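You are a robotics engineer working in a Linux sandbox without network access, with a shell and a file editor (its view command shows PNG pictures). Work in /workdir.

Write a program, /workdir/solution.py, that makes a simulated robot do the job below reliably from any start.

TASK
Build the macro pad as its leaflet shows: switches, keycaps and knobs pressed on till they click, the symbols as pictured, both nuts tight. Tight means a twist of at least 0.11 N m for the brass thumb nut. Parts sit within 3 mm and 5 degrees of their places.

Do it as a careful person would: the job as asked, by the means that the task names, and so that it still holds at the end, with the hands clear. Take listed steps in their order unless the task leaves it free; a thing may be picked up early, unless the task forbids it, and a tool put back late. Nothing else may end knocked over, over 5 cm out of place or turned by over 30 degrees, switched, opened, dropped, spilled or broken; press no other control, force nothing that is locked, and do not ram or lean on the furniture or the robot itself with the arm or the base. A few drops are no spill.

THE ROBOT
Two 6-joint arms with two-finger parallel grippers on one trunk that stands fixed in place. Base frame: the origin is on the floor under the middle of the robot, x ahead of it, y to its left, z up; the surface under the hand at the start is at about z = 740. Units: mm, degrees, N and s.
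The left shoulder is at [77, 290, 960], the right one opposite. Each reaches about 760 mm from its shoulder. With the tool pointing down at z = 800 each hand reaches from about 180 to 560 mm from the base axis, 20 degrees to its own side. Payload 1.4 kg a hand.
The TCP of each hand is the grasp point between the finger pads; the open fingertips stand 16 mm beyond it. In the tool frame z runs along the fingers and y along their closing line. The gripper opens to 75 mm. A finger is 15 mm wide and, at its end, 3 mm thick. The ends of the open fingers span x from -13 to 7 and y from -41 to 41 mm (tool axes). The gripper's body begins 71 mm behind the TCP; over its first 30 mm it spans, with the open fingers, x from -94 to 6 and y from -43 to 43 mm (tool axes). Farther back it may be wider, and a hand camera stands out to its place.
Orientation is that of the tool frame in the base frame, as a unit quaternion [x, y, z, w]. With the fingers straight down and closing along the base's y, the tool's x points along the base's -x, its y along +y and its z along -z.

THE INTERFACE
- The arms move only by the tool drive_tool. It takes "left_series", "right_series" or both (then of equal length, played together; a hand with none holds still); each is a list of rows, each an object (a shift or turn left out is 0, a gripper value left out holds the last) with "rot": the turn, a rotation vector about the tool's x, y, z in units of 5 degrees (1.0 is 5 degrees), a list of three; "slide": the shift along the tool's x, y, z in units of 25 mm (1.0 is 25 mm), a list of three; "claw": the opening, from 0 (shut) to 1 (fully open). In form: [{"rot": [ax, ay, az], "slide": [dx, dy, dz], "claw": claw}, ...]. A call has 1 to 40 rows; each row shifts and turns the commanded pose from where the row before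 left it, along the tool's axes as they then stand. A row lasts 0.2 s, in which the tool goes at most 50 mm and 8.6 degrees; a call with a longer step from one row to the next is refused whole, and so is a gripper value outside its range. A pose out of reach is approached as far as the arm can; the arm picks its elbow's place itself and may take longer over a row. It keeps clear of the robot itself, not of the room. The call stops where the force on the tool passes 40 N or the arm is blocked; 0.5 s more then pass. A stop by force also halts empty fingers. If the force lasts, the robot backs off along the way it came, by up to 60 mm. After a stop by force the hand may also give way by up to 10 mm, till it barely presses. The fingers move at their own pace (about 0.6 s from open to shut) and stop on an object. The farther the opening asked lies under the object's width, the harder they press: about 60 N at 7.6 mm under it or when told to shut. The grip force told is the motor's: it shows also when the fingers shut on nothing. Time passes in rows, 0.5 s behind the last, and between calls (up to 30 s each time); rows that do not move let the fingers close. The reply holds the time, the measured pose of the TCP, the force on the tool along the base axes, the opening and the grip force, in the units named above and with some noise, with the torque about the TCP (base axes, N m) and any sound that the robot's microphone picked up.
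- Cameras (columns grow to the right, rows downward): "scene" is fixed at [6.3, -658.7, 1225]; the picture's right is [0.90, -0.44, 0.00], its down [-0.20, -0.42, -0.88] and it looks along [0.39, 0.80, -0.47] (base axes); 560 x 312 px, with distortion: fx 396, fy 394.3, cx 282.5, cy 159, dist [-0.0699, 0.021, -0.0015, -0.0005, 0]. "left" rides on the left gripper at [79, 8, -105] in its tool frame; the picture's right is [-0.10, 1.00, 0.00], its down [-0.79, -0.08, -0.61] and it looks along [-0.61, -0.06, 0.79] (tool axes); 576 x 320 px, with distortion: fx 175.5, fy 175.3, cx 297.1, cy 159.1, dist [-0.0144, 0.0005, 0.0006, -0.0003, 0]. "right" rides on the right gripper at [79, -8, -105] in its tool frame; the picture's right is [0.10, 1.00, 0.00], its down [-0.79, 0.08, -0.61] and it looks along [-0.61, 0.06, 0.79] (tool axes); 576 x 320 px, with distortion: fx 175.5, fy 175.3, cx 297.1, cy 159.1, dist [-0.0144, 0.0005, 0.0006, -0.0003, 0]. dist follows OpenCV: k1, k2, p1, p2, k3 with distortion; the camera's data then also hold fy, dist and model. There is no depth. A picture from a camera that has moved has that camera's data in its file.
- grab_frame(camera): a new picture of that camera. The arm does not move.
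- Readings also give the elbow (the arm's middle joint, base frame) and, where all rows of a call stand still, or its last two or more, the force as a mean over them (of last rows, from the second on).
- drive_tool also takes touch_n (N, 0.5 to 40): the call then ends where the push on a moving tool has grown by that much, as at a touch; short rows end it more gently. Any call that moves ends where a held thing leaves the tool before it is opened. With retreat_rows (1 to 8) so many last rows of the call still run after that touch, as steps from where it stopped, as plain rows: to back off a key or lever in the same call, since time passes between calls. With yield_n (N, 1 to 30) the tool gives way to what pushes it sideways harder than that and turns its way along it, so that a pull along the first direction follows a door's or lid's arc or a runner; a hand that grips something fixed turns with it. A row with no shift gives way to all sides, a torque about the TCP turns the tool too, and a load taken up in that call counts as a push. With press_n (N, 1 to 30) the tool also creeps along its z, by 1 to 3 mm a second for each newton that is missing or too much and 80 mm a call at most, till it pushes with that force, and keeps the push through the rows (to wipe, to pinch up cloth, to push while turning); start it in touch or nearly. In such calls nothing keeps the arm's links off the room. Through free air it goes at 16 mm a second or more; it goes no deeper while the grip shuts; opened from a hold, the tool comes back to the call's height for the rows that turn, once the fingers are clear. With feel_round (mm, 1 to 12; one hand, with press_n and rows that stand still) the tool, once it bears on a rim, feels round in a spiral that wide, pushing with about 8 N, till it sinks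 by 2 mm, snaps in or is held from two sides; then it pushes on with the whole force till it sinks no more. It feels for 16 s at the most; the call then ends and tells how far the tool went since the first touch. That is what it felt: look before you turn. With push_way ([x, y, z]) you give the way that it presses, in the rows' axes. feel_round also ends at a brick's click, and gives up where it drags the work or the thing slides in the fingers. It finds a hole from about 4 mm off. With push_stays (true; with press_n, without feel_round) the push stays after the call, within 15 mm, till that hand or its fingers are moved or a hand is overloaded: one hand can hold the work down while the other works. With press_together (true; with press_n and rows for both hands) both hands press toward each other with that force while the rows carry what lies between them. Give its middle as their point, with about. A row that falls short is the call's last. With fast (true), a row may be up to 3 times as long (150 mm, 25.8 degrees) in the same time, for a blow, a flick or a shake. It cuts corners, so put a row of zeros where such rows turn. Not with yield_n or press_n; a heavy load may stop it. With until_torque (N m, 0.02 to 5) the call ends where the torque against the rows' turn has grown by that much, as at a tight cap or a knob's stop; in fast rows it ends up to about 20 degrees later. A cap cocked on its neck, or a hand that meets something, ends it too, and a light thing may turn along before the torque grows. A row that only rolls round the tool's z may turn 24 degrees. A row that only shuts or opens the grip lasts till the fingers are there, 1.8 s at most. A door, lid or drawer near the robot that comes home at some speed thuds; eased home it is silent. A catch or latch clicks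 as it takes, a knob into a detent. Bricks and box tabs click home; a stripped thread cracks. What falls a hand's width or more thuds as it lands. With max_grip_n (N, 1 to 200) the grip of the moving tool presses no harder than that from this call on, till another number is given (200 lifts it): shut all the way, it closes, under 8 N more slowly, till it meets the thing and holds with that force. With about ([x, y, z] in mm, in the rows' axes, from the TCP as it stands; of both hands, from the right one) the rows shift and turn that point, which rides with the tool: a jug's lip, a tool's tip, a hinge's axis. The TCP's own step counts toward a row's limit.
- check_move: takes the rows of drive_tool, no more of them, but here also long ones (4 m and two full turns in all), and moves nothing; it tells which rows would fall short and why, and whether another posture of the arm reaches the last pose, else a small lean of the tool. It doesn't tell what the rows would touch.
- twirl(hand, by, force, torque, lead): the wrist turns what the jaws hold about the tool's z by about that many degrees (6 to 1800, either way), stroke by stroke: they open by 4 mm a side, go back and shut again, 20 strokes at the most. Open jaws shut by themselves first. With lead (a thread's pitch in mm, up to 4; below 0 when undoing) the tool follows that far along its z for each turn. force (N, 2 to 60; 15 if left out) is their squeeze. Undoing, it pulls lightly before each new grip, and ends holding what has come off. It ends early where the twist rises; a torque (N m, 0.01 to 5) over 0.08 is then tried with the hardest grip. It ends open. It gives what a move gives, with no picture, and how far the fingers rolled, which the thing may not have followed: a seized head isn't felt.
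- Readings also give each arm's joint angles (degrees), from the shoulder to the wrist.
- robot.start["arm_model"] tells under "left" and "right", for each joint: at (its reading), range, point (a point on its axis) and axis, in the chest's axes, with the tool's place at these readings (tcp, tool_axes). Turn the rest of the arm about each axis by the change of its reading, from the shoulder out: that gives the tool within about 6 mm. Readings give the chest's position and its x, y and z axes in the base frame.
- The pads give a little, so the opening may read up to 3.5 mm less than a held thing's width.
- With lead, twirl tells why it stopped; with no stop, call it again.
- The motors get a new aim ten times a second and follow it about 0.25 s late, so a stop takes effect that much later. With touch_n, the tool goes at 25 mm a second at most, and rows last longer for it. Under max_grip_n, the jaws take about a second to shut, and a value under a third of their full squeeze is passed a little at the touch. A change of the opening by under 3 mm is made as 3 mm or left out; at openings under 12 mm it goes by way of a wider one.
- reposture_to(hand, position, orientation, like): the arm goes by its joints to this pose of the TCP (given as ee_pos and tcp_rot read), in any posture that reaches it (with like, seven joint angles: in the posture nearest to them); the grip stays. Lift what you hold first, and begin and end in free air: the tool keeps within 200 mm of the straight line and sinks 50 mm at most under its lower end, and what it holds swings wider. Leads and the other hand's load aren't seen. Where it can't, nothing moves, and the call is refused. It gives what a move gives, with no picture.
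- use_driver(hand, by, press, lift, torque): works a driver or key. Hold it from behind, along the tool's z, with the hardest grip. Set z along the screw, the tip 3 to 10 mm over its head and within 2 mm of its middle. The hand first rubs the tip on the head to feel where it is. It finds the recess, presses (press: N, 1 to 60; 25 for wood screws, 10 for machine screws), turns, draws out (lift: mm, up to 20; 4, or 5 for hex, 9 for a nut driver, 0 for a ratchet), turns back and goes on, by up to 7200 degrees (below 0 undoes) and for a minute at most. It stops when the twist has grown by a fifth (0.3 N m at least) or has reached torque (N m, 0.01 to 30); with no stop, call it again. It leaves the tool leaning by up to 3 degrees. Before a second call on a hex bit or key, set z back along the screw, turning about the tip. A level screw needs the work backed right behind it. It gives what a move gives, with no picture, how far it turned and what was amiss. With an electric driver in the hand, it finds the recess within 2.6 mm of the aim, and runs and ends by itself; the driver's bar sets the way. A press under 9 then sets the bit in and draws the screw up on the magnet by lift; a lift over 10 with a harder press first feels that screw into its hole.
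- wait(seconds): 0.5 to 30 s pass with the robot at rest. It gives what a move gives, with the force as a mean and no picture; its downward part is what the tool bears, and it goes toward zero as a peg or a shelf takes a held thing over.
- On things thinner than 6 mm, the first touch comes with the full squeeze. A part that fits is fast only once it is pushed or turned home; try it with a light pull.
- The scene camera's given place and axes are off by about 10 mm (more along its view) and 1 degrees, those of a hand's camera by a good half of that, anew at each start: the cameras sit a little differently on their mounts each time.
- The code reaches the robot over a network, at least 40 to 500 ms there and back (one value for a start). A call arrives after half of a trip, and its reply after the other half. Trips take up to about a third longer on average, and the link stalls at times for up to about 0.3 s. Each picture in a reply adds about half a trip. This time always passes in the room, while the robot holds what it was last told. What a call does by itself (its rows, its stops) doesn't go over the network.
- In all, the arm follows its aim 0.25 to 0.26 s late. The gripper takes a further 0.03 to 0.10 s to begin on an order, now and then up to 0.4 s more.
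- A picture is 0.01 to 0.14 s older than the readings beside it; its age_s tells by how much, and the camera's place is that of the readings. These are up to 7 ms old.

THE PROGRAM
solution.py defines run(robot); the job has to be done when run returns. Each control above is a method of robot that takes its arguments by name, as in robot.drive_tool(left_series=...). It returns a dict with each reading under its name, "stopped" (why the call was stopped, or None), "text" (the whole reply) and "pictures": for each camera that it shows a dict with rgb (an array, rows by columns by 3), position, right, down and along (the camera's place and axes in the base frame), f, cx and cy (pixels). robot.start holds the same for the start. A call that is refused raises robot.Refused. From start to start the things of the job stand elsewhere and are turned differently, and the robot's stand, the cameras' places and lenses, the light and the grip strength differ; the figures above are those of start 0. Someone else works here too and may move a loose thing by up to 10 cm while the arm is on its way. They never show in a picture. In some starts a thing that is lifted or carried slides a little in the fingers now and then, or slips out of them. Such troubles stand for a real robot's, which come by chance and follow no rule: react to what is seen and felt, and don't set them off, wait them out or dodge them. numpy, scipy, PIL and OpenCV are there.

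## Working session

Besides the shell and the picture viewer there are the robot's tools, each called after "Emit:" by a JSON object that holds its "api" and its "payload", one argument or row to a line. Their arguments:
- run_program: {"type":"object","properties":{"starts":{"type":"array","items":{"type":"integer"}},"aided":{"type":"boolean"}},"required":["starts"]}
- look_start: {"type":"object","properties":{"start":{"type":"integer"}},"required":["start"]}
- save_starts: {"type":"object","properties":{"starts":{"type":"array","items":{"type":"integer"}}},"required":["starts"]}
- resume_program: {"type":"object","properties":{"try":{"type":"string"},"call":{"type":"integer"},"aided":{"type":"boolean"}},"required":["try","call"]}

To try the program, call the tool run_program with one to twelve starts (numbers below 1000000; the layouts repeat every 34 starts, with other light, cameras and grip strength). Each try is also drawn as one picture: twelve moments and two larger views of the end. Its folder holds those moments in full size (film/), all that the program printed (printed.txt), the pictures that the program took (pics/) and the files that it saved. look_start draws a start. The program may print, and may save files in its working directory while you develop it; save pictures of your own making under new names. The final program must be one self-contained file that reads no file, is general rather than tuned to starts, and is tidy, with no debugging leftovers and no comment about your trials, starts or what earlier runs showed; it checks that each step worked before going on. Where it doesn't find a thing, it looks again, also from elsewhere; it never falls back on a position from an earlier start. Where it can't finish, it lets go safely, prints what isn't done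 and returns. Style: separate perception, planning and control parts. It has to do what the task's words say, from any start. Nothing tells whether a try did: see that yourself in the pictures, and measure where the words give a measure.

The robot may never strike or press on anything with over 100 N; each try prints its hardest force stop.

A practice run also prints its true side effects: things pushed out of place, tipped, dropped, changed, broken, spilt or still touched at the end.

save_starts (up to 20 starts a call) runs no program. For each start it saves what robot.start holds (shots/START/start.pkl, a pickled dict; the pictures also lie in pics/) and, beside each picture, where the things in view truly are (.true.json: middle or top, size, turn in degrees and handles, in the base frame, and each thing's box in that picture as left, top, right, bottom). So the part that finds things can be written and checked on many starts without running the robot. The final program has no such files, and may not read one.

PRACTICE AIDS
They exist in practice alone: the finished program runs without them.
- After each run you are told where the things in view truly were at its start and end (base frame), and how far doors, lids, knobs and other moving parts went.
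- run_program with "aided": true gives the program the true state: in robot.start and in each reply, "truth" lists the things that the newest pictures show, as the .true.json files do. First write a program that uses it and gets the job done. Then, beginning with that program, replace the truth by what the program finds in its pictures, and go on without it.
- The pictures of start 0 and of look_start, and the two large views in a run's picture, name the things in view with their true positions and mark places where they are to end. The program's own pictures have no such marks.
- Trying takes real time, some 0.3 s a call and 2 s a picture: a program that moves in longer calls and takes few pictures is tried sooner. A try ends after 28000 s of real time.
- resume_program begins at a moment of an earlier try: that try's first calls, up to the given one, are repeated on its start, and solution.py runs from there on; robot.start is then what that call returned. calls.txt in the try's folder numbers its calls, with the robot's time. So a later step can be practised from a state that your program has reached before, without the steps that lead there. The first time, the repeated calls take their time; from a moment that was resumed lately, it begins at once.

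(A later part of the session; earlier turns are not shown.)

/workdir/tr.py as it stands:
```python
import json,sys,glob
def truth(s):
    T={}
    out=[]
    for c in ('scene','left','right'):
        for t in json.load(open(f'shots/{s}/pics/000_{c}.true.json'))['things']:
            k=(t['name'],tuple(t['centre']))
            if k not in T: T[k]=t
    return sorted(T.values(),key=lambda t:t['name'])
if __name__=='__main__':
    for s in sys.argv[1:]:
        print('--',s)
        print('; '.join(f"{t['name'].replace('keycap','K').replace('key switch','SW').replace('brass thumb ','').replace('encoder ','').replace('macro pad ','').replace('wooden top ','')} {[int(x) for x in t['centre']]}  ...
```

```bash
cd /workdir; python3 tr.py $(seq 20 35); python3 - <<'E'
import cv2,numpy as np
ims=[cv2.resize(cv2.imread(f'shots/{s}/pics/000_scene.png'),None,fx=1.1,fy=1.1) for s in range(1,13)]
cv2.imwrite('v/a.png',np.vstack([np.hstack(ims[i*3:i*3+3]) for i in range(4)]))
E
```

```text
-- 20
blue K [417, -243, 758] y-73; nut [484, 7, 759] y-14; nut [436, 369, 747] y179; knob [368, -159, 760] y28; knob [450, -298, 748] y26; green K [519, 105, 749] y62 T110; SW [273, 253, 760] y-69; SW [222, 68, 747] y-57 T105; SW [528, 281, 748] y-46; SW [232, 224, 748] y-88; SW [525, 221, 748] y105; board [375, 30, 751] y-90; red K [528, -241, 746] y-39; white K [540, 101, 746] y142; frame [315, 30, 765] y-90; yellow K [513, -325, 746] y163
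-- 21
blue K [305, -196, 746] y-166; nut [621, 143, 747] y110; nut [539, 425, 747] y112; knob [315, 154, 748] y-79; knob [429, -141, 760] y-77; green K [651, 83, 746] y125; SW [622, 280, 748] y-167; SW [475, 219, 760] y176; SW [448, 351, 760] y38; SW [487, 441, 748] y38; SW [443, 251, 760] y-47; board [475, 80, 751] y-90; red K [569, -256, 746] y178; white K [619, 19, 746] y173; frame [415, 80, 765] y-90; yellow K [514, -219, 758] y-113
-- 22
blue K [660, -238, 746] y-36; nut [267, 238, 747] y161; nut [341, 316, 759] y-147; knob [293, 66, 748] y105; knob [294, -224, 748] y104; green K [592, 38, 746] y49; SW [588, 254, 748] y-147; SW [306, 208, 760] y151; SW [437, 236, 764] y134; SW [397, 230, 760] y-113; SW [446, 378, 748] y-138; board [425, 30, 751] y-90; red K [267, -276, 746] y30; white K [612, -206, 746] y-179; frame [365, 30, 765] y-90; yellow K [305, -324, 746] y60
-- 23
blue K [577, -244, 746] y166 T180; nut [312, 161, 759] y-71; nut [421, 198, 759] y169; knob [540, -107, 760] y136; knob [472, -291, 748] y-108; green K [390, -155, 758] y-153; SW [542, 353, 748] y-63 T79; SW [564, -51, 748] y-97; SW [387, 188, 760] y110; SW [284, 266, 748] y148; SW [485, 216, 760] y-26; board [425, 30, 751] y-90; red K [399, -205, 758] y143; white K [268, -63, 746] y45; frame [365, 30, 765] y-90; yellow K [531, -195, 758] y-94
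-- 24
blue K [370, -423, 746] y-176; nut [341, 23, 747] y-173; nut [587, -2, 759] y30; knob [381, -236, 760] y76; knob [440, -288, 760] y140; green K [633, -98, 746] y-98; SW [346, 131, 748] y-177 T81; SW [448, 137, 760] y-5; SW [475, 281, 748] y-95; SW [585, 104, 760] y-141; SW [429, 246, 748] y5; board [475, -70, 751] y-90; red K [397, -346, 758] y84; white K [610, -148, 746] y93; frame [415, -70, 765] y-90; yellow K [572, -287, 758] y-78
-- 25
blue K [539, -202, 758] y29; nut [639, 69, 747] y49; nut [588, 184, 759] y-101; knob [315, 40, 748] y-56; knob [494, -281, 748] y-17; green K [313, -56, 746] y153; SW [381, 275, 760] y-159; SW [615, 82, 747] y-41 T105; SW [340, 158, 747] y-92 T105; SW [606, -22, 748] y-80; SW [429, 367, 748] y-34; board [475, 30, 751] y-90; red K [403, -261, 758] y-92; white K [310, -103, 746] y112; frame [415, 30, 765] y-90; yellow K [340, -194, 746] y-46
-- 26
blue K [417, -388, 749] y107 T104; nut [291, -82, 748] y93 T90; nut [276, 160, 747] y87; knob [281, 39, 748] y43; knob [448, -317, 760] y22; green K [266, -223, 746] y-13; SW [530, 135, 760] y-179; SW [437, 256, 748] y173; SW [576, 220, 748] y89; SW [374, 270, 748] y-165; SW [281, 5, 747] y-85 T105; board [425, -70, 751] y-90; red K [283, -401, 746] y95; white K [552, -89, 754] y-56 T47; frame [365, -70, 765] y-90; yellow K [357, -285, 758] y-158
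-- 27
blue K [633, -141, 746] y135; nut [376, 255, 759] y-173; nut [586, 376, 759] y-77; knob [617, -56, 751] y97 T86; knob [465, -137, 760] y34; green K [314, 98, 746] y113; SW [368, 298, 760] y0; SW [380, 336, 760] y-91; SW [592, 300, 760] y178; SW [638, 68, 748] y127; SW [631, 139, 748] y-117; board [475, 80, 751] y-90; red K [630, -247, 746] y64; white K [311, -61, 746] y3; frame [415, 80, 765] y-90; yellow K [370, -212, 758] y-14
-- 28
blue K [366, -124, 758] y121; nut [311, 195, 747] y106; nut [319, 277, 747] y135; knob [591, -2, 760] y71; knob [490, -145, 760] y-58; green K [317, 90, 746] y-31; SW [478, 56, 760] y-99; SW [589, 47, 760] y-155; SW [644, 90, 748] y-109; SW [381, 322, 760] y-116; SW [396, 396, 760] y165; board [475, 130, 751] y-90; red K [597, -204, 746] y51; white K [508, -29, 758] y36; frame [415, 130, 765] y-90; yellow K [321, -198, 746] y-168
-- 29
blue K [552, -258, 746] y-128; nut [520, 23, 747] y-118; nut [535, 195, 747] y-150; knob [257, -200, 760] y-180; knob [480, -356, 748] y165; green K [475, -204, 758] y-45; SW [533, -23, 748] y-24; SW [282, 264, 760] y175; SW [540, 84, 748] y-49; SW [323, 186, 760] y26; SW [370, 335, 748] y-65; case [430, -20, 770] y-90; red K [208, -336, 746] y175; white K [541, -172, 746] y-102; frame [315, -20, 765] y-90; yellow K [396, -314, 758] y-158
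-- 30
blue K [260, -232, 758] y-46; nut [513, 12, 747] y127; nut [236, 233, 747] y-164; knob [372, -105, 760] y33; knob [484, -312, 760] y172; green K [236, -30, 749] y109 T110; SW [370, 273, 760] y-159; SW [531, -106, 748] y36; SW [403, 243, 760] y-149; SW [229, 19, 747] y70 T105; SW [518, 316, 748] y107; board [375, -20, 751] y-90; red K [404, -232, 758] y140; white K [546, -162, 746] y171; frame [315, -20, 765] y-90; yellow K [369, -255, 758] y180
-- 31
blue K [352, -189, 758] y-172; nut [516, 36, 747] y-38; nut [244, 312, 747] y-48; knob [506, 84, 748] y13; knob [449, -289, 751] y3 T86; green K [543, -64, 746] y51 T180; SW [397, 351, 748] y-9; SW [500, 346, 748] y-167; SW [377, 384, 748] y140; SW [427, 220, 760] y37; SW [485, 397, 748] y-98; board [375, 30, 751] y-90; red K [292, -315, 746] y-177; white K [576, 62, 746] y-138; frame [315, 30, 765] y-90; yellow K [521, -310, 746] y31
-- 32
blue K [258, -266, 758] y35; nut [320, 249, 759] y149; nut [525, -41, 747] y-173 T180; knob [260, -191, 760] y-45; knob [264, -339, 748] y128; green K [541, -115, 746] y6; SW [472, 289, 748] y-178; SW [339, 318, 748] y90; SW [489, 81, 760] y5; SW [281, 173, 760] y88; SW [229, 124, 748] y-63; board [375, -20, 751] y-90; red K [531, -334, 746] y-121; white K [241, -110, 746] y-169; frame [315, -20, 765] y-90; yellow K [423, -291, 758] y79
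-- 33
blue K [282, -234, 746] y-49; nut [290, 152, 747] y-94; nut [569, 187, 747] y159; knob [472, -230, 760] y101; knob [332, -252, 760] y102; green K [532, -226, 758] y-155; SW [531, 338, 748] y141; SW [261, -72, 747] y34 T105; SW [579, 146, 748] y114; SW [343, 290, 748] y-3 T79; SW [568, 50, 748] y147; board [425, -20, 751] y-90; red K [526, -347, 746] y-99 T180; white K [361, -210, 758] y-128; frame [365, -20, 765] y-90; yellow K [639, -386, 746] y19
-- 34
blue K [319, -263, 758] y172; nut [575, 39, 747] y72; nut [441, 193, 759] y86; knob [292, -8, 748] y4; knob [474, -260, 760] y-106; green K [287, 131, 746] y-126; SW [409, 356, 748] y29; SW [577, -19, 748] y-131 T79; SW [542, 119, 760] y-9; SW [537, 192, 760] y-103; SW [522, 368, 748] y133; board [425, 30, 751] y-90; red K [413, -262, 758] y-76; white K [528, -151, 758] y97; frame [365, 30, 765] y-90; yellow K [415, -212, 758] y95
-- 35
blue K [412, -363, 758] y-8; nut [288, 49, 748] y-86 T90; nut [287, 113, 747] y12; knob [585, -63, 748] y-78; knob [291, -349, 748] y-39; green K [312, -104, 758] y-5; SW [473, 144, 760] y-73; SW [534, 113, 760] y178; SW [430, 96, 760] y94; SW [276, -11, 748] y-95; SW [462, 283, 748] y-140; board [425, -70, 751] y-90; red K [585, -400, 746] y-94; white K [588, -117, 746] y-128; frame [365, -70, 765] y-90; yellow K [624, -294, 746] y17
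```

View /workdir/v/a.png

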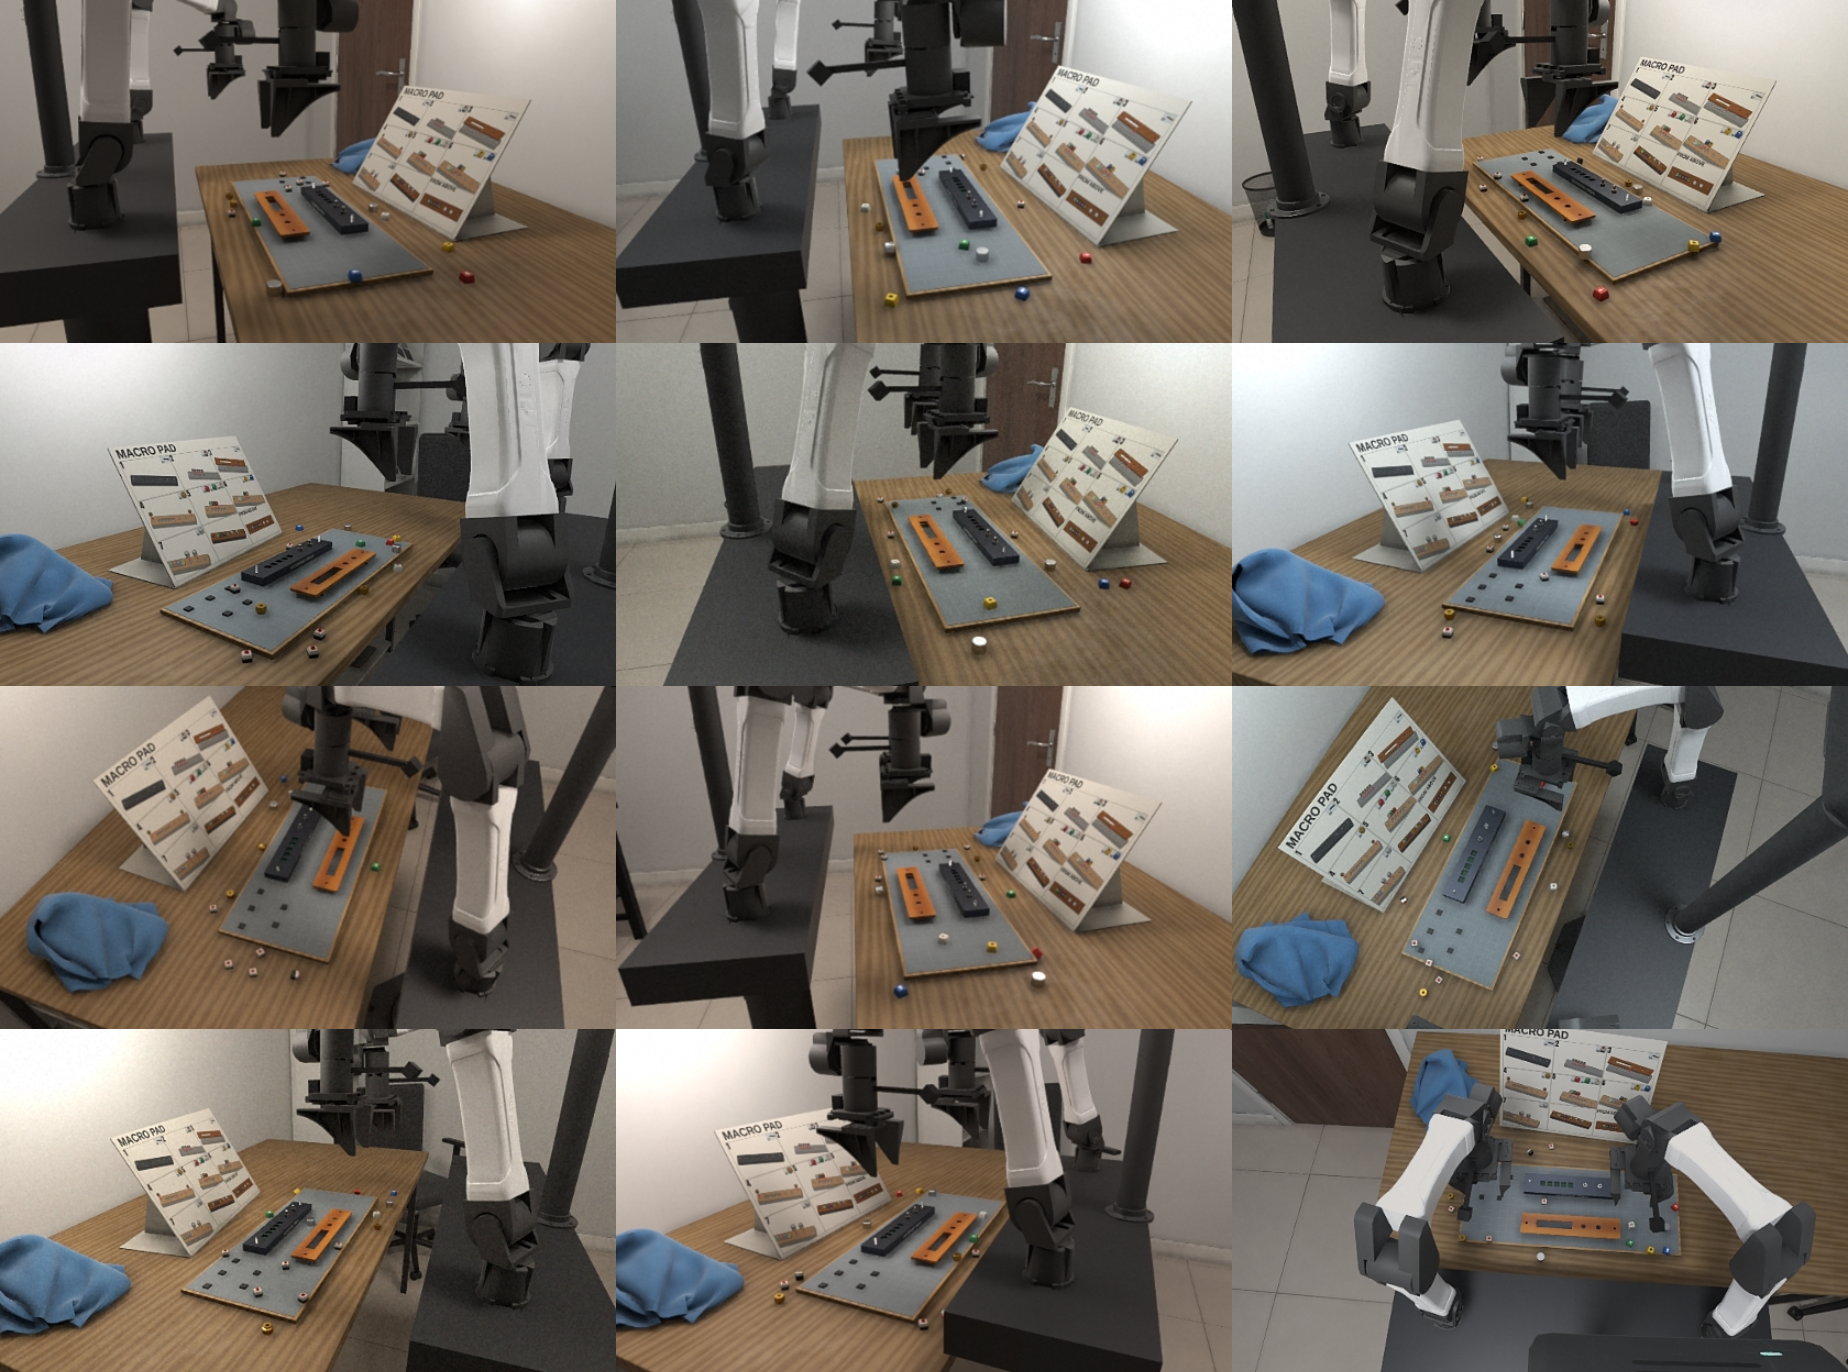

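```bash
cd /workdir; cat > solution.py <<'E'
import numpy as np, time, os, pickle
from scipy.spatial.transform import Rotation as Rot
def pose(r,h): return np.array(r[h+'_ee_pos'],float), Rot.from_quat(r[h+'_tcp_rot'])
DOWN=Rot.from_quat([0,1,0,0])
def rows_to(p0,R0,p1,R1,step=30,ast=7):
    n=int(max(1,np.ceil(np.linalg.norm(p1-p0)/step),np.ceil(np.degrees((R0.inv()*R1).magnitude())/ast)))
    rv=(R0.inv()*R1).as_rotvec()/n
    rows=[];R=R0
    for i in range(n):
        rows.append({'slide':list(R.inv().apply((p1-p0)/n)/25),'rot':list(np.degrees(rv)/5)})
        R=R*Rot.from_rotvec(rv)
    return rows
def run(robot):
    print(os.getcwd(), os.listdir('.'), os.path.exists('/workdir/tr.py'), os.cpu_count())
    print([m for m in dir(robot) if not m.startswith('_')])
    r=robot.start
    print(r.get('truth'))
    h='right'
    def go(p,R,**k):
        nonlocal r
        p0,R0=pose(r,h)
        t=time.time()
        r=robot.drive_tool(**{h+'_series':rows_to(p0,R0,np.array(p,float),R)},**k)
        p1,R1=pose(r,h)
        print('go',p,'->',p1,np.degrees((R1*R.inv()).as_rotvec()).round(2),r['stopped'],r[h+'_contact_force'],list(r['pictures']),r['clock'],round(time.time()-t,2))
    go([330,-100,1000],DOWN)
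    print(r['text'])
    for i in range(3):
        r=robot.drive_tool(right_series=[{'slide':[0,0,0]}]); print(pose(r,h)[0],r['clock'])
    for i in range(6):
        r=robot.drive_tool(right_series=[{'slide':[0,0,0.04]}]); print(pose(r,h)[0],r['clock'])
    for i in range(6):
        r=robot.drive_tool(right_series=[{'slide':[0.04,0,0]}]); print(pose(r,h)[0],r['clock'])
    for i in range(6):
        r=robot.drive_tool(right_series=[{'slide':[0,0.04,0]}]); print(pose(r,h)[0],r['clock'])
    r=robot.drive_tool(left_series=[{'slide':[0,1.5,0]}]*5)
    print(robot.check_move(right_series=[{'slide':[0,0,20]}])['text'])
    for p,a in [([560,30,1000],60),([600,30,960],65),([600,-80,960],65),([600,130,960],65),([590,-80,880],65),([590,30,880],65),([590,130,880],65)]:
        go(p,Rot.from_euler('y',-a,degrees=True)*DOWN)
        t=time.time();g=robot.grab_frame(camera=h);print(time.time()-t)
    print(g['text'])
E
```

```text
(no output)
```

Emit:
{"api": "run_program", "payload": {
  "starts": [0],
  "aided": true
}}

```text
start 0: the program ran to its end; ended at 32 s after 38 calls; force stops 0; side effects: none; picture: runs/004_start0/film.png
truly, at the start (base frame, mm): wooden top frame middle [365.0, 30.0, 765.0], turned -90.0 degrees; key switch middle [409.0, 356.0, 748.0], turned 29.0 degrees; key switch middle [577.0, -19.0, 748.0], turned -131.0 degrees; key switch middle [542.0, 119.0, 760.0], turned -9.0 degrees; key switch middle [537.0, 192.0, 760.0], turned -103.0 degrees; key switch middle [522.0, 368.0, 748.0], turned 133.0 degrees; brass thumb nut middle [575.0, 39.0, 747.0], turned 72.0 degrees; brass thumb nut middle [441.0, 193.0, 759.0], turned 86.0 degrees; white keycap middle [528.0, -151.0, 758.0], turned 97.0 degrees; green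 keycap middle [287.0, 131.0, 746.0], turned -126.0 degrees; red keycap middle [413.0, -262.0, 758.0], turned -76.0 degrees; blue keycap middle [319.0, -263.0, 758.0], turned 172.0 degrees; yellow keycap middle [415.0, -212.0, 758.0], turned 95.0 degrees; encoder knob middle [292.0, -8.0, 748.0], turned 4.0 degrees; encoder knob middle [474.0, -260.0, 760.0], turned -106.0 degrees; macro pad board middle [425.0, 30.0, 751.0], turned -90.0 degrees
truly, at the end (base frame, mm): wooden top frame middle [365.0, 30.0, 765.0], turned -90.0 degrees; key switch middle [409.0, 356.0, 748.0], turned 29.0 degrees; key switch middle [577.0, -19.0, 748.0], turned -131.0 degrees; key switch middle [542.0, 119.0, 760.0], turned -9.0 degrees; key switch middle [537.0, 192.0, 760.0], turned -103.0 degrees; key switch middle [522.0, 368.0, 748.0], turned 133.0 degrees; brass thumb nut middle [575.0, 39.0, 747.0], turned 72.0 degrees; brass thumb nut middle [441.0, 193.0, 759.0], turned 86.0 degrees; white keycap middle [528.0, -151.0, 758.0], turned 97.0 degrees; green keycap middle [287.0, 131.0, 746.0], turned -126.0 degrees; red keycap middle [413.0, -262.0, 758.0], turned -76.0 degrees; blue keycap middle [319.0, -263.0, 758.0], turned 172.0 degrees; yellow keycap middle [415.0, -212.0, 758.0], turned 95.0 degrees; encoder knob middle [292.0, -8.0, 748.0], turned 4.0 degrees; encoder knob middle [474.0, -260.0, 760.0], turned -106.0 degrees; macro pad case middle [480.0, 30.0, 770.0], turned -90.0 degrees
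, 'size': [22.0, 22.0, 17.0], 'yaw': -106.0, 'tilt': 0, 'foot_top_z': [752.0, 769.0]}, {'name': 'macro pad board', 'centre': [425.0, 30.0, 751.0], 'size': [600.0, 240.0, 22.0], 'yaw': -90.0, 'tilt': 0, 'foot_top_z': [740.0, 762.0]}]
go [330, -100, 1000] -> [ 329.6 -100.7 1002.2] [ 0.46 -0.46  0.23] None [-5.9, -4.5, -4.3] [] 1.0 0.46
clock: 1.0
left_ee_pos: [304.1, 135.3, 973.4]
left_tcp_rot: [0.002, 1.0, 0.008, -0.004]
left_contact_force: [0.1, 0.8, 1.1]
left_wrist_torque: [0.03, 0.0, -0.02]
left_opening: 75.0
left_grip_force: 0.0
left_joint angles: [30.0, 13.9, 0.0, 90.6, 76.4, 90.5, 29.8]
left_elbow: [131.9, 258.0, 1215.9]
right_ee_pos: [329.6, -100.7, 1002.2]
right_tcp_rot: [-0.002, 1.0, 0.004, 0.004]
right_contact_force: [-5.9, -4.5, -4.3]
right_wrist_torque: [0.06, -0.1, 0.03]
right_opening: 75.0
right_grip_force: 0.2
right_joint angles: [32.4, 22.2, 0.0, 72.8, 84.4, 89.9, 32.2]
right_elbow: [161.1, -236.0, 1204.0]
right joints allow a turn about the tool's z of: [80.0, -160.0]
chest position: [0.0, 0.1, 960.0]
chest axes: [[1.0, 0.0, 0.0], [0.0, 1.0, 0.0], [0.0, 0.0, 1.0]]
[ 329.7 -100.4 1002.3] 1.8
[ 329.8 -100.3 1002.3] 2.5
[ 329.8 -100.3 1002.3] 3.3
[ 329.7 -100.2 1002.5] 4.1
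[ 330.1 -100.2 1002.3] 4.8
[ 330.4 -100.  1001.4] 5.6
[ 330.1 -100.  1000.7] 6.4
[ 329.3 -100.7  998.3] 7.2
[ 329.5 -100.1  997.5] 7.9
[ 329.4 -100.1  997.5] 8.7
[ 328.4 -100.7  996.2] 9.5
[ 328.  -100.3  996.2] 10.3
[ 327.3 -100.6  994.5] 11.0
[ 326.4 -100.5  993.7] 11.8
[324.2 -99.5 992.4] 12.6
[323.9 -98.9 991.9] 13.3
[323.5 -98.8 991.9] 14.1
[323.3 -97.9 991.7] 14.9
[323.2 -98.  991.7] 15.7
[322.8 -97.2 991.7] 16.4
[322.8 -97.  992.1] 17.2
every row is in reach
go [560, 30, 1000] -> [ 560.4   25.2 1006.3] [ 0.53 -0.   -0.23] None [-4.1, -3.5, -1.9] [] 21.2 0.86
0.6755061149597168
go [600, 30, 960] -> [598.3  39.4 961.8] [ 0.01 -0.09  0.41] None [-8.3, -5.7, -1.5] [] 22.5 0.47
0.982879638671875
go [600, -80, 960] -> [601.3 -81.1 952.9] [-0.48  0.07 -0.31] None [2.0, 1.0, -0.4] [] 24.0 0.57
0.6341924667358398
go [600, 130, 960] -> [602.2 106.8 976.3] [ 0.96 -1.59  0.2 ] None [-2.0, -2.9, 1.2] [] 26.3 0.76
0.6580469608306885
go [590, -80, 880] -> [586.5 -79.  864.9] [-0.71  1.5  -0.59] None [4.2, 3.8, -1.7] [] 28.6 0.77
0.954796314239502
go [590, 30, 880] -> [588.9  25.3 891.1] [ 0.11 -1.01  0.47] None [-5.8, -6.8, 0.0] [] 30.1 0.58
0.6421041488647461
go [590, 130, 880] -> [592.3 133.7 886. ] [ 0.92 -0.25  0.04] None [-7.8, -9.1, -0.4] [] 31.6 0.55
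0.7086508274078369
taken
```

```bash
cd /workdir; ls -R runs/004_start0 | head -70; head -c 1500 runs/004_start0/printed.txt; cat runs/004_start0/calls.txt | tail -8; cat runs/004_start0/pics/*right.json | tail -c 600; cat > mont.py <<'E'
import sys,cv2,numpy as np
def mont(files,dst,cols=2,s=1.5,rot=False,box=None):
    ims=[]
    for f in files:
        im=cv2.imread(f) if isinstance(f,str) else f
        if box: im=im[box[1]:box[3],box[0]:box[2]]
        if rot: im=im[::-1,::-1]
        im=cv2.resize(im,None,fx=s,fy=s,interpolation=cv2.INTER_CUBIC)
        if isinstance(f,str): cv2.putText(im,f.split('/')[-1][:-4],(3,14),0,0.5,(255,0,255),1)
        ims.append(im)
    h=max(i.shape[0] for i in ims);w=max(i.shape[1] for i in ims)
    ims=[np.pad(i,((0,h-i.shape[0]),(0,w-i.shape[1]),(0,0))) for i in ims]
    while len(ims)%cols: ims.append(ims[0]*0)
    cv2.imwrite(dst,np.vstack([np.hstack(ims[i:i+cols]) for i in range(0,len(ims),cols)]))
if __name__=='__main__':
    a=sys.argv
    mont(a[4:],'v/a.png',int(a[1]),float(a[2]),a[3]=='r')
E
python3 mont.py 2 1.5 r $(ls runs/004_start0/pics/*right.png | tail -6)
```

```text
runs/004_start0:
calls.txt
film
film.png
pics
printed.txt
solution.py

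runs/004_start0/film:
00_0s.png
01_6s.png
02_6s.png
03_11s.png
04_11s.png
05_16s.png
06_16s.png
07_23s.png
08_23s.png
09_29s.png
10_29s.png
11_32s.png

runs/004_start0/pics:
000_left.json
000_left.png
000_right.json
000_right.png
000_scene.json
000_scene.png
029_right.json
029_right.png
032_right.json
032_right.png
034_right.json
034_right.png
036_right.json
036_right.png
039_right.json
039_right.png
041_right.json
041_right.png
043_right.json
043_right.png
/workdir/runs/004_start0 ['.link', 'solution.py', 'printed.txt', 'pics'] True 2
['Refused', 'start']
[{'name': 'wooden top frame', 'centre': [365.0, 30.0, 765.0], 'size': [266.0, 56.0, 6.0], 'yaw': -90.0, 'tilt': 0, 'foot_top_z': [762.0, 768.0]}, {'name': 'key switch', 'centre': [409.0, 356.0, 748.0], 'size': [16.0, 16.0, 16.0], 'yaw': 29.0, 'tilt': 0, 'foot_top_z': [740.0, 756.0]}, {'name': 'key switch', 'centre': [577.0, -19.0, 748.0], 'size': [16.0, 16.0, 16.0], 'yaw': -131.0, 'tilt': 79, 'foot_top_z': [739.0, 757.0]}, {'name': 'key switch', 'centre': [542.0, 119.0, 760.0], 'size': [16.0, 16.0, 16.0], 'yaw': -9.0, 'tilt': 0, 'foot_top_z': [752.0, 768.0]}, {'name': 'key switch', 'centre': [537.0, 192.0, 760.0], 'size': [16.0, 16.0, 16.0], 'yaw': -103.0, 'tilt': 0, 'foot_top_z': [752.0, 768.0]}, {'name': 'key switch', 'centre': [522.0, 368.0, 748.0], 'size': [16.0, 16.0, 16.0], 'yaw': 133.0, 'tilt': 0, 'foot_top_z': [740.0, 756.0]}, {'name': 'brass thumb nut', 'centre': [575.0, 39.0, 747.0], 'size': [18.0, 18.0, 14.0], 'yaw': 72.0, 'tilt': 0, 'foot_top_z': [740.0, 754.0]}, {'name': 'brass thumb nut', 'centre': [441.0, 193.0, 759.0], 'size': [18.0, 18.0, 14.0], 'yaw': 86.0, 'tilt': 0, 'foot_top_z': [752.0, 766.0]}, {'name': 'white keycap', 'centre': [528.0, -151.0, 758.0], 'size': [18.0, 18.0, 12.0], 'yaw': 97.0, 'tilt':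 0, 'foot_top_z': [752.0, 764.0]}, {'name': 'green keycap', 'centre': [287.0, 131.0, 746.0], 'size': [18.0, 18.0, 12.0], 'yaw': -126.0, 'tilt': 0, 'foot_top_z31 26.3 s drive_tool
32 26.4 s grab_frame
33 28.6 s drive_tool
34 28.7 s grab_frame
35 30.1 s drive_tool
36 30.2 s grab_frame
37 31.6 s drive_tool
38 31.7 s grab_frame
.0006, -0.0003, 0], "model": "radial", "age_s": 0.124}{"position": [461.0, 16.4, 861.4], "right": [-0.0477, 0.995, -0.0876], "down": [-0.2392, 0.0738, 0.9681], "along": [0.9697, 0.0672, 0.2345], "f": 175.5, "cx": 297.1, "cy": 159.1, "fy": 175.3, "dist": [-0.0144, 0.0005, 0.0006, -0.0003, 0], "model": "radial", "age_s": 0.11}{"position": [463.8, 126.0, 858.9], "right": [-0.043, 0.9963, -0.0743], "down": [-0.2254, 0.0627, 0.9722], "along": [0.9733, 0.0585, 0.2219], "f": 175.5, "cx": 297.1, "cy": 159.1, "fy": 175.3, "dist": [-0.0144, 0.0005, 0.0006, -0.0003, 0], "model": "radial", "age_s": 0.129}
```

View /workdir/v/a.png

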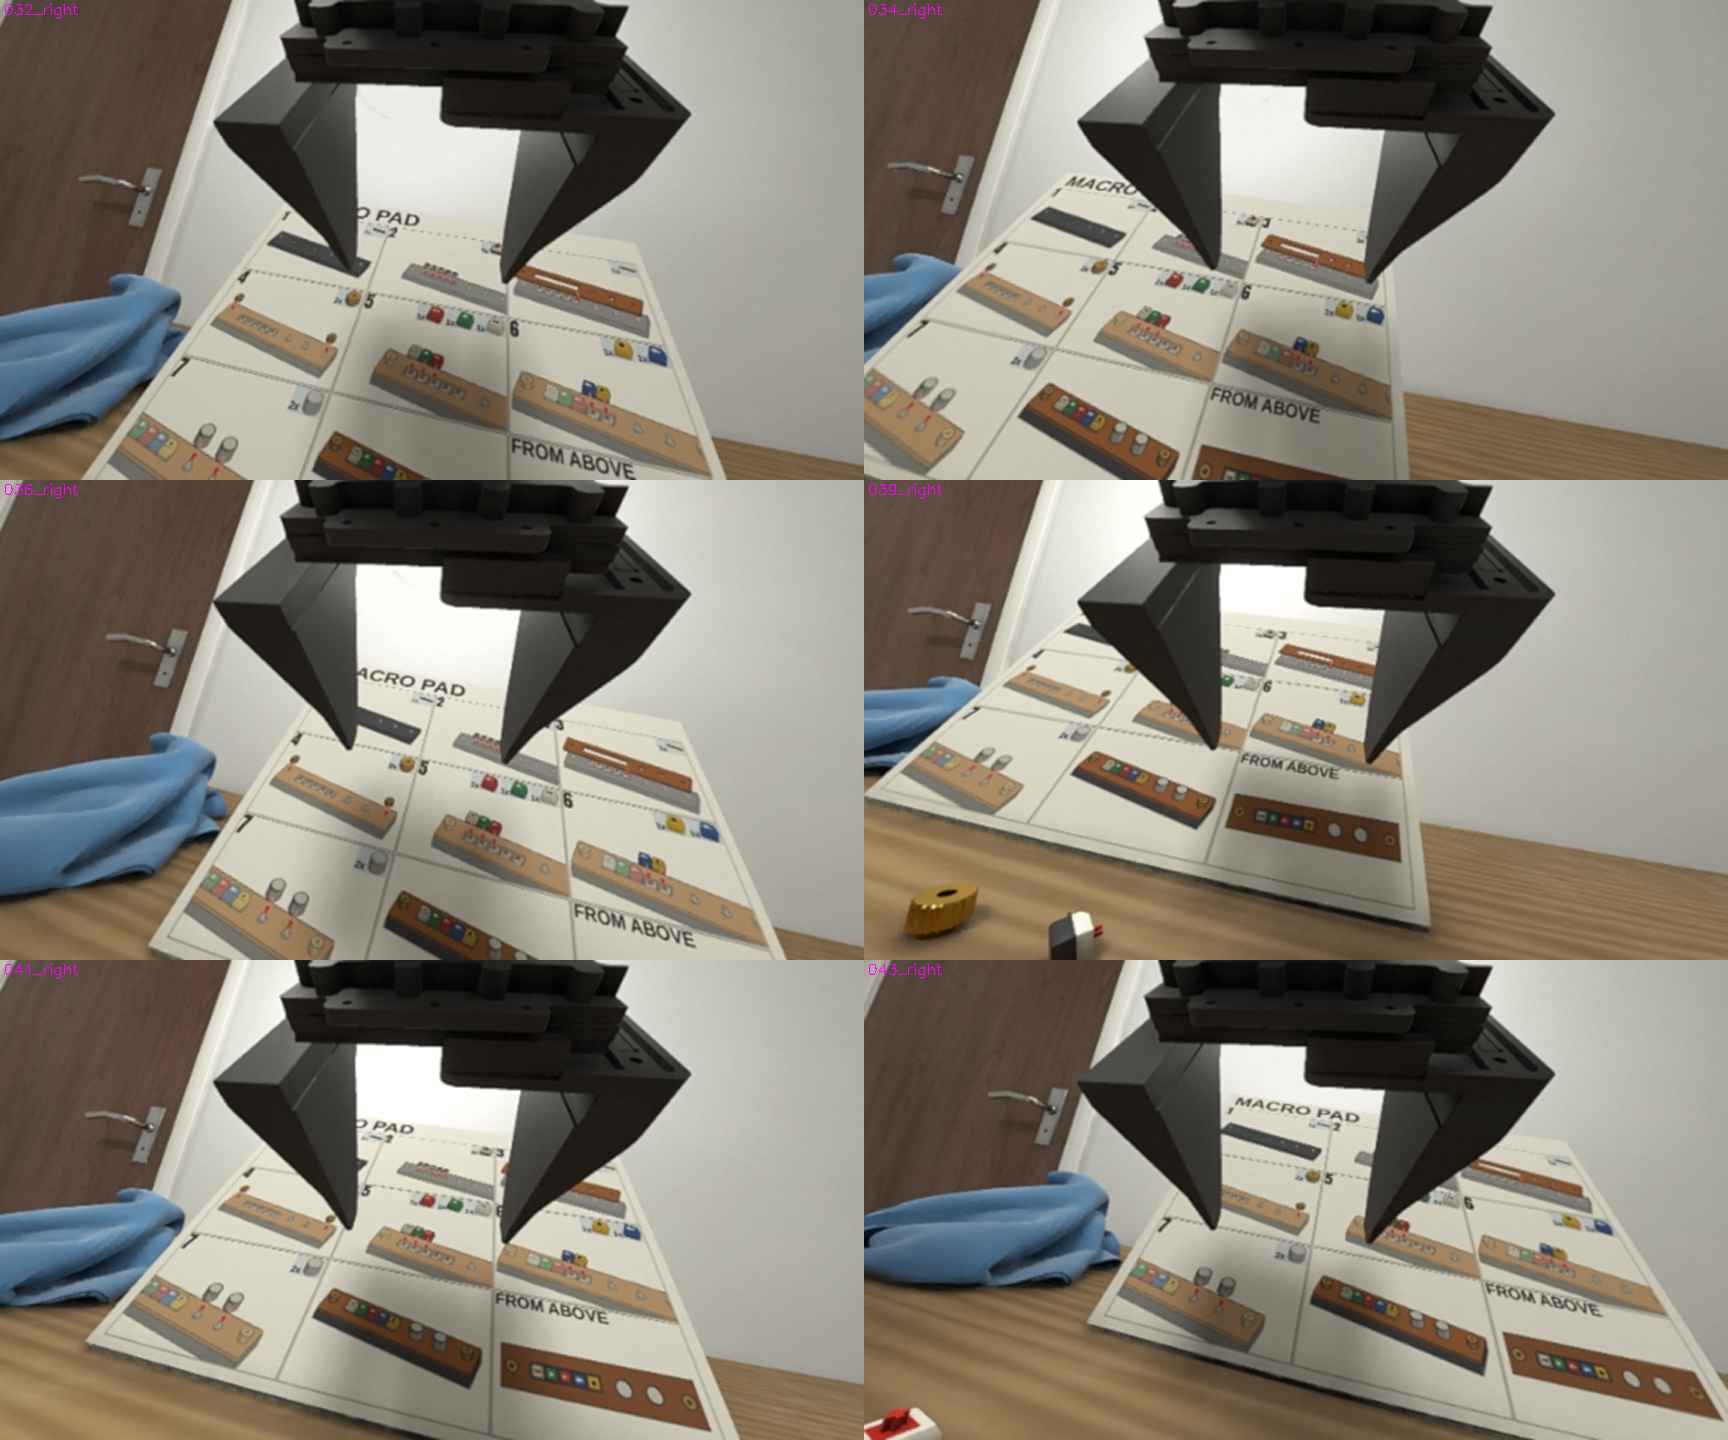

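```bash
cd /workdir; mkdir -p dev; cat > dev/kin0.py <<'E'
import numpy as np
from scipy.spatial.transform import Rotation as Rot
J=[0,1,3,4,5,6]
def rv(v): return Rot.from_rotvec(v).as_matrix()
def rotm(ax,a):
    x,y,z=ax;c=np.cos(a);s=np.sin(a);C=1-c
    return np.array([[c+x*x*C,x*y*C-z*s,x*z*C+y*s],[y*x*C+z*s,c+y*y*C,y*z*C-x*s],[z*x*C-y*s,z*y*C+x*s,c+z*z*C]])
def T_(R,p):
    T=np.eye(4);T[:3,:3]=R;T[:3,3]=p;return T
def inv(T): return T_(T[:3,:3].T,-T[:3,:3].T@T[:3,3])
def logR(R): return Rot.from_matrix(R).as_rotvec()
class Kin:
    def __init__(s,start,h):
        m=start['arm_model'][h]
        C=np.array(start['chest axes']).T; c=np.array(start['chest position'])
        s.q0=np.radians(np.array(m['at'])[J]); s.lim=np.radians(np.array(m['range'])[J])
        s.pt=np.array(m['point'])[J]@C.T+c
        ax=np.array(m['axis'])[J]@C.T; s.ax=ax/np.linalg.norm(ax,axis=1)[:,None]
        s.T0=T_(Rot.from_matrix(C@np.array(m['tool_axes']).T).as_matrix(),C@np.array(m['tcp'])+c)
    def fk(s,q,jac=False):
        R=np.eye(3);p=np.zeros(3);A=[];P=[]
        for i in range(6):
            A.append(R@s.ax[i]);P.append(R@s.pt[i]+p)
            Ri=rotm(s.ax[i],q[i]-s.q0[i]); p=p+R@(s.pt[i]-Ri@s.pt[i]); R=R@Ri
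        T=T_(R,p)@s.T0
        if not jac: return T
        A=np.array(A);P=np.array(P)
        return T,np.vstack([np.cross(A,T[:3,3]-P).T,A.T]),P
    def ik(s,T,q,it=40):
        q=q.copy()
        for _ in range(it):
            F,Jm,_P=s.fk(q,True)
            e=np.r_[T[:3,3]-F[:3,3],200*logR(T[:3,:3]@F[:3,:3].T)]
            if np.abs(e).max()<0.02: break
            Jm=Jm.copy();Jm[3:]*=200
            d=np.linalg.solve(Jm.T@Jm+25*np.eye(6),Jm.T@e)
            d*=min(1,0.4/np.abs(d).max())
            q=np.clip(q+d,s.lim[:,0],s.lim[:,1])
        return q,np.abs(e).max()
def pose(r,h): return T_(Rot.from_quat(r[h+'_tcp_rot']).as_matrix(),np.array(r[h+'_ee_pos'],float))
def joints(r,h): return np.radians(np.array(r[h+'_joint angles'])[J])
DOWN=np.diag([-1.,1,-1])
def ori(yaw=0,tilt=0):
    "yaw about vertical, tilt>0 : fingers point away from the camera side"
    return rotm((0,0,1),np.radians(yaw))@rotm((0,1,0),-np.radians(tilt))@DOWN
def row(A,B):
    D=inv(A)@B
    return {'slide':[float(x) for x in D[:3,3]/25],'rot':[float(x) for x in np.degrees(logR(D[:3,:3]))/5]}
def line(A,B,step=30,ast=7):
    w=logR(A[:3,:3].T@B[:3,:3]); d=B[:3,3]-A[:3,3]
    n=int(max(1,np.ceil(np.linalg.norm(d)/step),np.ceil(np.degrees(np.linalg.norm(w))/ast)))
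    return [T_(A[:3,:3]@rv(w*i/n),A[:3,3]+d*i/n) for i in range(1,n+1)]
E
cat > dev/exp0.py <<'E'
import pickle,time
from kin0 import *
class X:
    def __init__(s,robot):
        s.robot=robot;s.r=robot.start;s.log=[('start',{},robot.start)]
        s.kin={h:Kin(robot.start,h) for h in('left','right')}
        s.cmd={h:pose(s.r,h) for h in('left','right')}
    def call(s,name,**k):
        r=getattr(s.robot,name)(**k)
        if 'left_ee_pos' in r: s.r=r
        s.log.append((name,dict(k,cmd={h:s.cmd[h].copy() for h in s.cmd}),r));return r
    def path(s,h,Ts,claw=None,**k):
        rows=[]
        for T in Ts:
            rows.append(row(s.cmd[h],T));s.cmd[h]=T
            if claw is not None: rows[-1]['claw']=claw
        for i in range(0,len(rows),40): r=s.call('drive_tool',**{h+'_series':rows[i:i+40]},**k)
        return r
    def go(s,h,p,R,hold=1,claw=None,step=30,**k):
        T=T_(R,np.array(p,float))
        r=s.path(h,line(s.cmd[h],T,step)+[T]*hold,claw,**k)
        M=pose(r,h)
        print(h,'go',np.round(p,1),'err',(M[:3,3]-T[:3,3]).round(1),np.degrees(logR(M[:3,:3]@R.T)).round(1),r['stopped'],r[h+'_contact_force'],'fk',(s.kin[h].fk(joints(r,h))[:3,3]-M[:3,3]).round(1),np.degrees(joints(r,h)).round())
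        return r
    def pic(s,h):
        r=s.call('grab_frame',camera=h);return r['pictures'][h]
    def save(s): pickle.dump(s.log,open('log.pkl','wb'))
E
cat > solution.py <<'E'
import sys; sys.path.insert(0,'/workdir/dev')
from exp0 import *
def run(robot):
    x=X(robot)
    x.go('left',[300,330,950],ori())
    h='right'
    x.go(h,[500,-100,950],ori(0,50))
    for p,t in [([660,-90,860],50),([660,-60,850],45),([665,-110,850],45),([660,30,850],45),([700,30,920],50),([700,-90,920],50)]:
        x.go(h,p,ori(0,t)); x.pic(h)
    x.go(h,[450,-100,900],ori(0,10))
    for p,yaw,t in [([500,-20,830],0,15),([500,60,830],0,15),([490,-20,810],0,10),([520,-40,830],0,15),([420,-262,790],0,0),([480,-262,790],0,0),([490,-220,790],0,0),([370,-262,790],0,0),([545,-150,790],0,20),([590,-19,790],20,35),([420,0,820],0,0)]:
        x.go(h,p,ori(yaw,t)); x.pic(h)
    x.go(h,[300,-300,950],ori())
    h='left'
    for p,yaw,t in [([441,193,790],0,0),([500,193,790],0,0),([409,356,780],0,0),([470,356,780],0,0),([500,80,820],0,15),([480,80,815],-70,0),([340,131,790],0,0),([400,100,830],0,0)]:
        x.go(h,p,ori(yaw,t)); x.pic(h)
    print([t for n,k,r in x.log for t in r.get('truth',[]) if 'case' in t['name']][:1])
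    x.save()
E
python3 - <<'E'
import pickle,numpy as np,cv2
d=pickle.load(open('/workdir/shots/0/start.pkl','rb'));p=d['pictures']['scene']
def ray(u,v): return p['right']*(u-p['cx'])/p['f']+p['down']*(v-p['cy'])/p['fy']+p['along']
for u,v in[(444.9,197.1),(341.8,128.2)]:
    r=ray(u,v);print(p['position']+r*(740-p['position'][2])/r[2])
r=ray(519.6,74.7);print(p['position']+r*(-160-p['position'][1])/r[1])
E
```

```text
[ 653.63679093 -152.67055018  740.        ]
[663.28816469 273.06874471 740.        ]
[ 782.03476321 -160.         1003.31570355]
```

```bash
cd /workdir; sed -i 's/\[(\[660,-90,860\],50),(\[660,-60,850\],45),(\[665,-110,850\],45),(\[660,30,850\],45),(\[700,30,920\],50),(\[700,-90,920\],50)\]/[([650,-90,860],50),([650,-60,850],45),([650,-110,850],45),([650,30,850],45),([685,30,920],50),([685,-90,920],50)]/' solution.py; grep -c 685 solution.py
```

```text
1
```

Emit:
{"api": "run_program", "payload": {
  "starts": [0],
  "aided": true
}}

```text
start 0: the program ran to its end; ended at 55 s after 54 calls; force stops 3, the hardest at 40 N; side effects: none; picture: runs/005_start0/film.png
truly, at the start (base frame, mm): wooden top frame middle [365.0, 30.0, 765.0], turned -90.0 degrees; key switch middle [409.0, 356.0, 748.0], turned 29.0 degrees; key switch middle [577.0, -19.0, 748.0], turned -131.0 degrees; key switch middle [542.0, 119.0, 760.0], turned -9.0 degrees; key switch middle [537.0, 192.0, 760.0], turned -103.0 degrees; key switch middle [522.0, 368.0, 748.0], turned 133.0 degrees; brass thumb nut middle [575.0, 39.0, 747.0], turned 72.0 degrees; brass thumb nut middle [441.0, 193.0, 759.0], turned 86.0 degrees; white keycap middle [528.0, -151.0, 758.0], turned 97.0 degrees; green keycap middle [287.0, 131.0, 746.0], turned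 -126.0 degrees; red keycap middle [413.0, -262.0, 758.0], turned -76.0 degrees; blue keycap middle [319.0, -263.0, 758.0], turned 172.0 degrees; yellow keycap middle [415.0, -212.0, 758.0], turned 95.0 degrees; encoder knob middle [292.0, -8.0, 748.0], turned 4.0 degrees; encoder knob middle [474.0, -260.0, 760.0], turned -106.0 degrees; macro pad board middle [425.0, 30.0, 751.0], turned -90.0 degrees
truly, at the end (base frame, mm): wooden top frame middle [349.0, 89.0, 765.0], turned -87.0 degrees; key switch middle [393.0, 400.0, 748.0], turned 3.0 degrees; key switch middle [520.0, 187.0, 760.0], turned -6.0 degrees; key switch middle [512.0, 260.0, 760.0], turned -100.0 degrees; key switch middle [520.0, 402.0, 748.0], turned 50.0 degrees; brass thumb nut middle [575.0, 39.0, 747.0], turned 72.0 degrees; brass thumb nut middle [412.0, 259.0, 759.0], turned 104.0 degrees; white keycap middle [530.0, -113.0, 758.0], turned 130.0 degrees; red keycap middle [411.0, -199.0, 758.0], turned -72.0 degrees; blue keycap middle [317.0, -206.0, 758.0], turned 175.0 degrees; yellow keycap middle [410.0, -149.0, 758.0], turned 97.0 degrees; encoder knob middle [281.0, 0.0, 748.0], turned 52.0 degrees; encoder knob middle [470.0, -195.0, 760.0], turned -103.0 degrees; macro pad board middle [408.0, 93.0, 751.0], turned -87.0 degrees; macro pad case middle [451.0, 131.0, 770.0], turned -89.0 degrees; macro pad leaflet middle [745.0, 23.0, 873.0], turned -91.0 degrees
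0.1] [15. 98.  0. 90. 92. 11.]
right go [ 480 -262  790] err [ 12.5  82.4 -88.8] [-3.8  9.8  4. ] None [-6.0, -2.0, -2.6] fk [-0.1 -0.   0. ] [15. 96.  8. 86. 92. 11.]
right go [ 490 -220  790] err [ 29.5  47.9 -60.3] [-2.4  3.2  4. ] stopped in row 2 (right hand): the arm was blocked; the commanded pose is now the measured one [5.0, 1.8, 1.8] fk [0.3 0.4 0.3] [15. 92.  8. 84. 92. 11.]
right go [ 370 -262  790] err [178.   97.4 -17.4] [-0.3 -4.9  3.8] stopped in row 6 (right hand): the arm was blocked (hand on something outside); the commanded pose is now the measured one [-3.7, -0.1, 1.1] fk [-0.2  0.1 -0.1] [15. 90.  1. 84. 91. 11.]
right go [ 545 -150  790] err [ 11.2 -11.  -15.2] [-0.6 13.7  3.6] None [-3.7, -1.7, 2.5] fk [ 0.1 -0.4 -0.3] [15. 86.  9. 79. 92. 11.]
right go [590 -19 790] err [ -22.  -114.8   -9.5] [-8.2 22.4 -8.9] None [-2.3, -5.8, 5.1] fk [ 0.1 -0.1 -0.2] [18. 85. 10. 74. 93.  7.]
right go [420   0 820] err [ 149.4 -109.   -27.9] [  1.2 -13.6  11.7] None [-0.6, -3.5, 7.4] fk [0.2 0.6 0.5] [21. 82. 14. 71. 92.  9.]
right go [ 300 -300  950] err [ 240.5  164.3 -176.3] [ 2.9 -4.7 12.3] stopped in row 13 (right hand): the arm was blocked (hand on something outside); the commanded pose is now the measured one [-7.8, -2.3, -0.4] fk [-0.2  0.3 -0.3] [18. 90.  0. 84. 88.  6.]
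left go [441 193 790] err [-8.1  3.3  0.7] [0.8 0.9 0. ] None [-5.7, 1.4, 0.7] fk [-0.5 -0.1 -0.4] [14. 46. 85. 50. 90. 14.]
left go [500 193 790] err [-3.3 -1.3  3.3] [ 0.6 -0.1  0.3] None [-5.7, 1.5, 0.8] fk [ 0.  -0.2  0. ] [13. 60. 58. 63. 91. 13.]
left go [409 356 780] err [ 33.8 -66.    3.9] [-13.2  -6.9   0.3] None [7.7, -13.8, -2.5] fk [ 0.4 -0.1 -0.2] [-4. 40. 97. 37. 76. -3.]
left go [470 356 780] err [-23.4 -64.9   8.9] [-13.8   5.4   0.9] None [-11.2, -12.5, 1.2] fk [-0.2 -0.4 -0. ] [-4. 51. 78. 58. 77. -4.]
left go [500  80 820] err [-4.2  2.2 -2.2] [ 0.2  0.5 -0.1] None [-4.8, 4.1, 0.2] fk [-0.1  0.2  0.1] [27. 52. 66. 49. 97. 26.]
left go [480  80 815] err [-0.9  5.2 -0.1] [0.8 0.1 0.6] None [1.0, -0.7, 0.4] fk [ 0.1  0.3 -0.3] [ 31.  63.  46.  71.  91. -39.]
left go [340 131 790] err [-3.2  0.3 -4.2] [ 1.4  1.  -0.7] None [3.5, -2.3, -1.2] fk [0.1 0.3 0.1] [ 28.  34. 107.  40.  91.  27.]
left go [400 100 830] err [-4.7  0.  -0.7] [ 0.9  0.1 -0.6] None [-5.3, 4.0, 0.1] fk [ 0.1  0.2 -0.3] [28. 42. 83. 56. 91. 28.]
[{'name': 'macro pad case', 'centre': [480.0, 30.0, 770.0], 'size': [266.0, 56.0, 37.0], 'yaw': -90.0, 'tilt': 0, 'foot_top_z': [752.0, 789.0]}]
```

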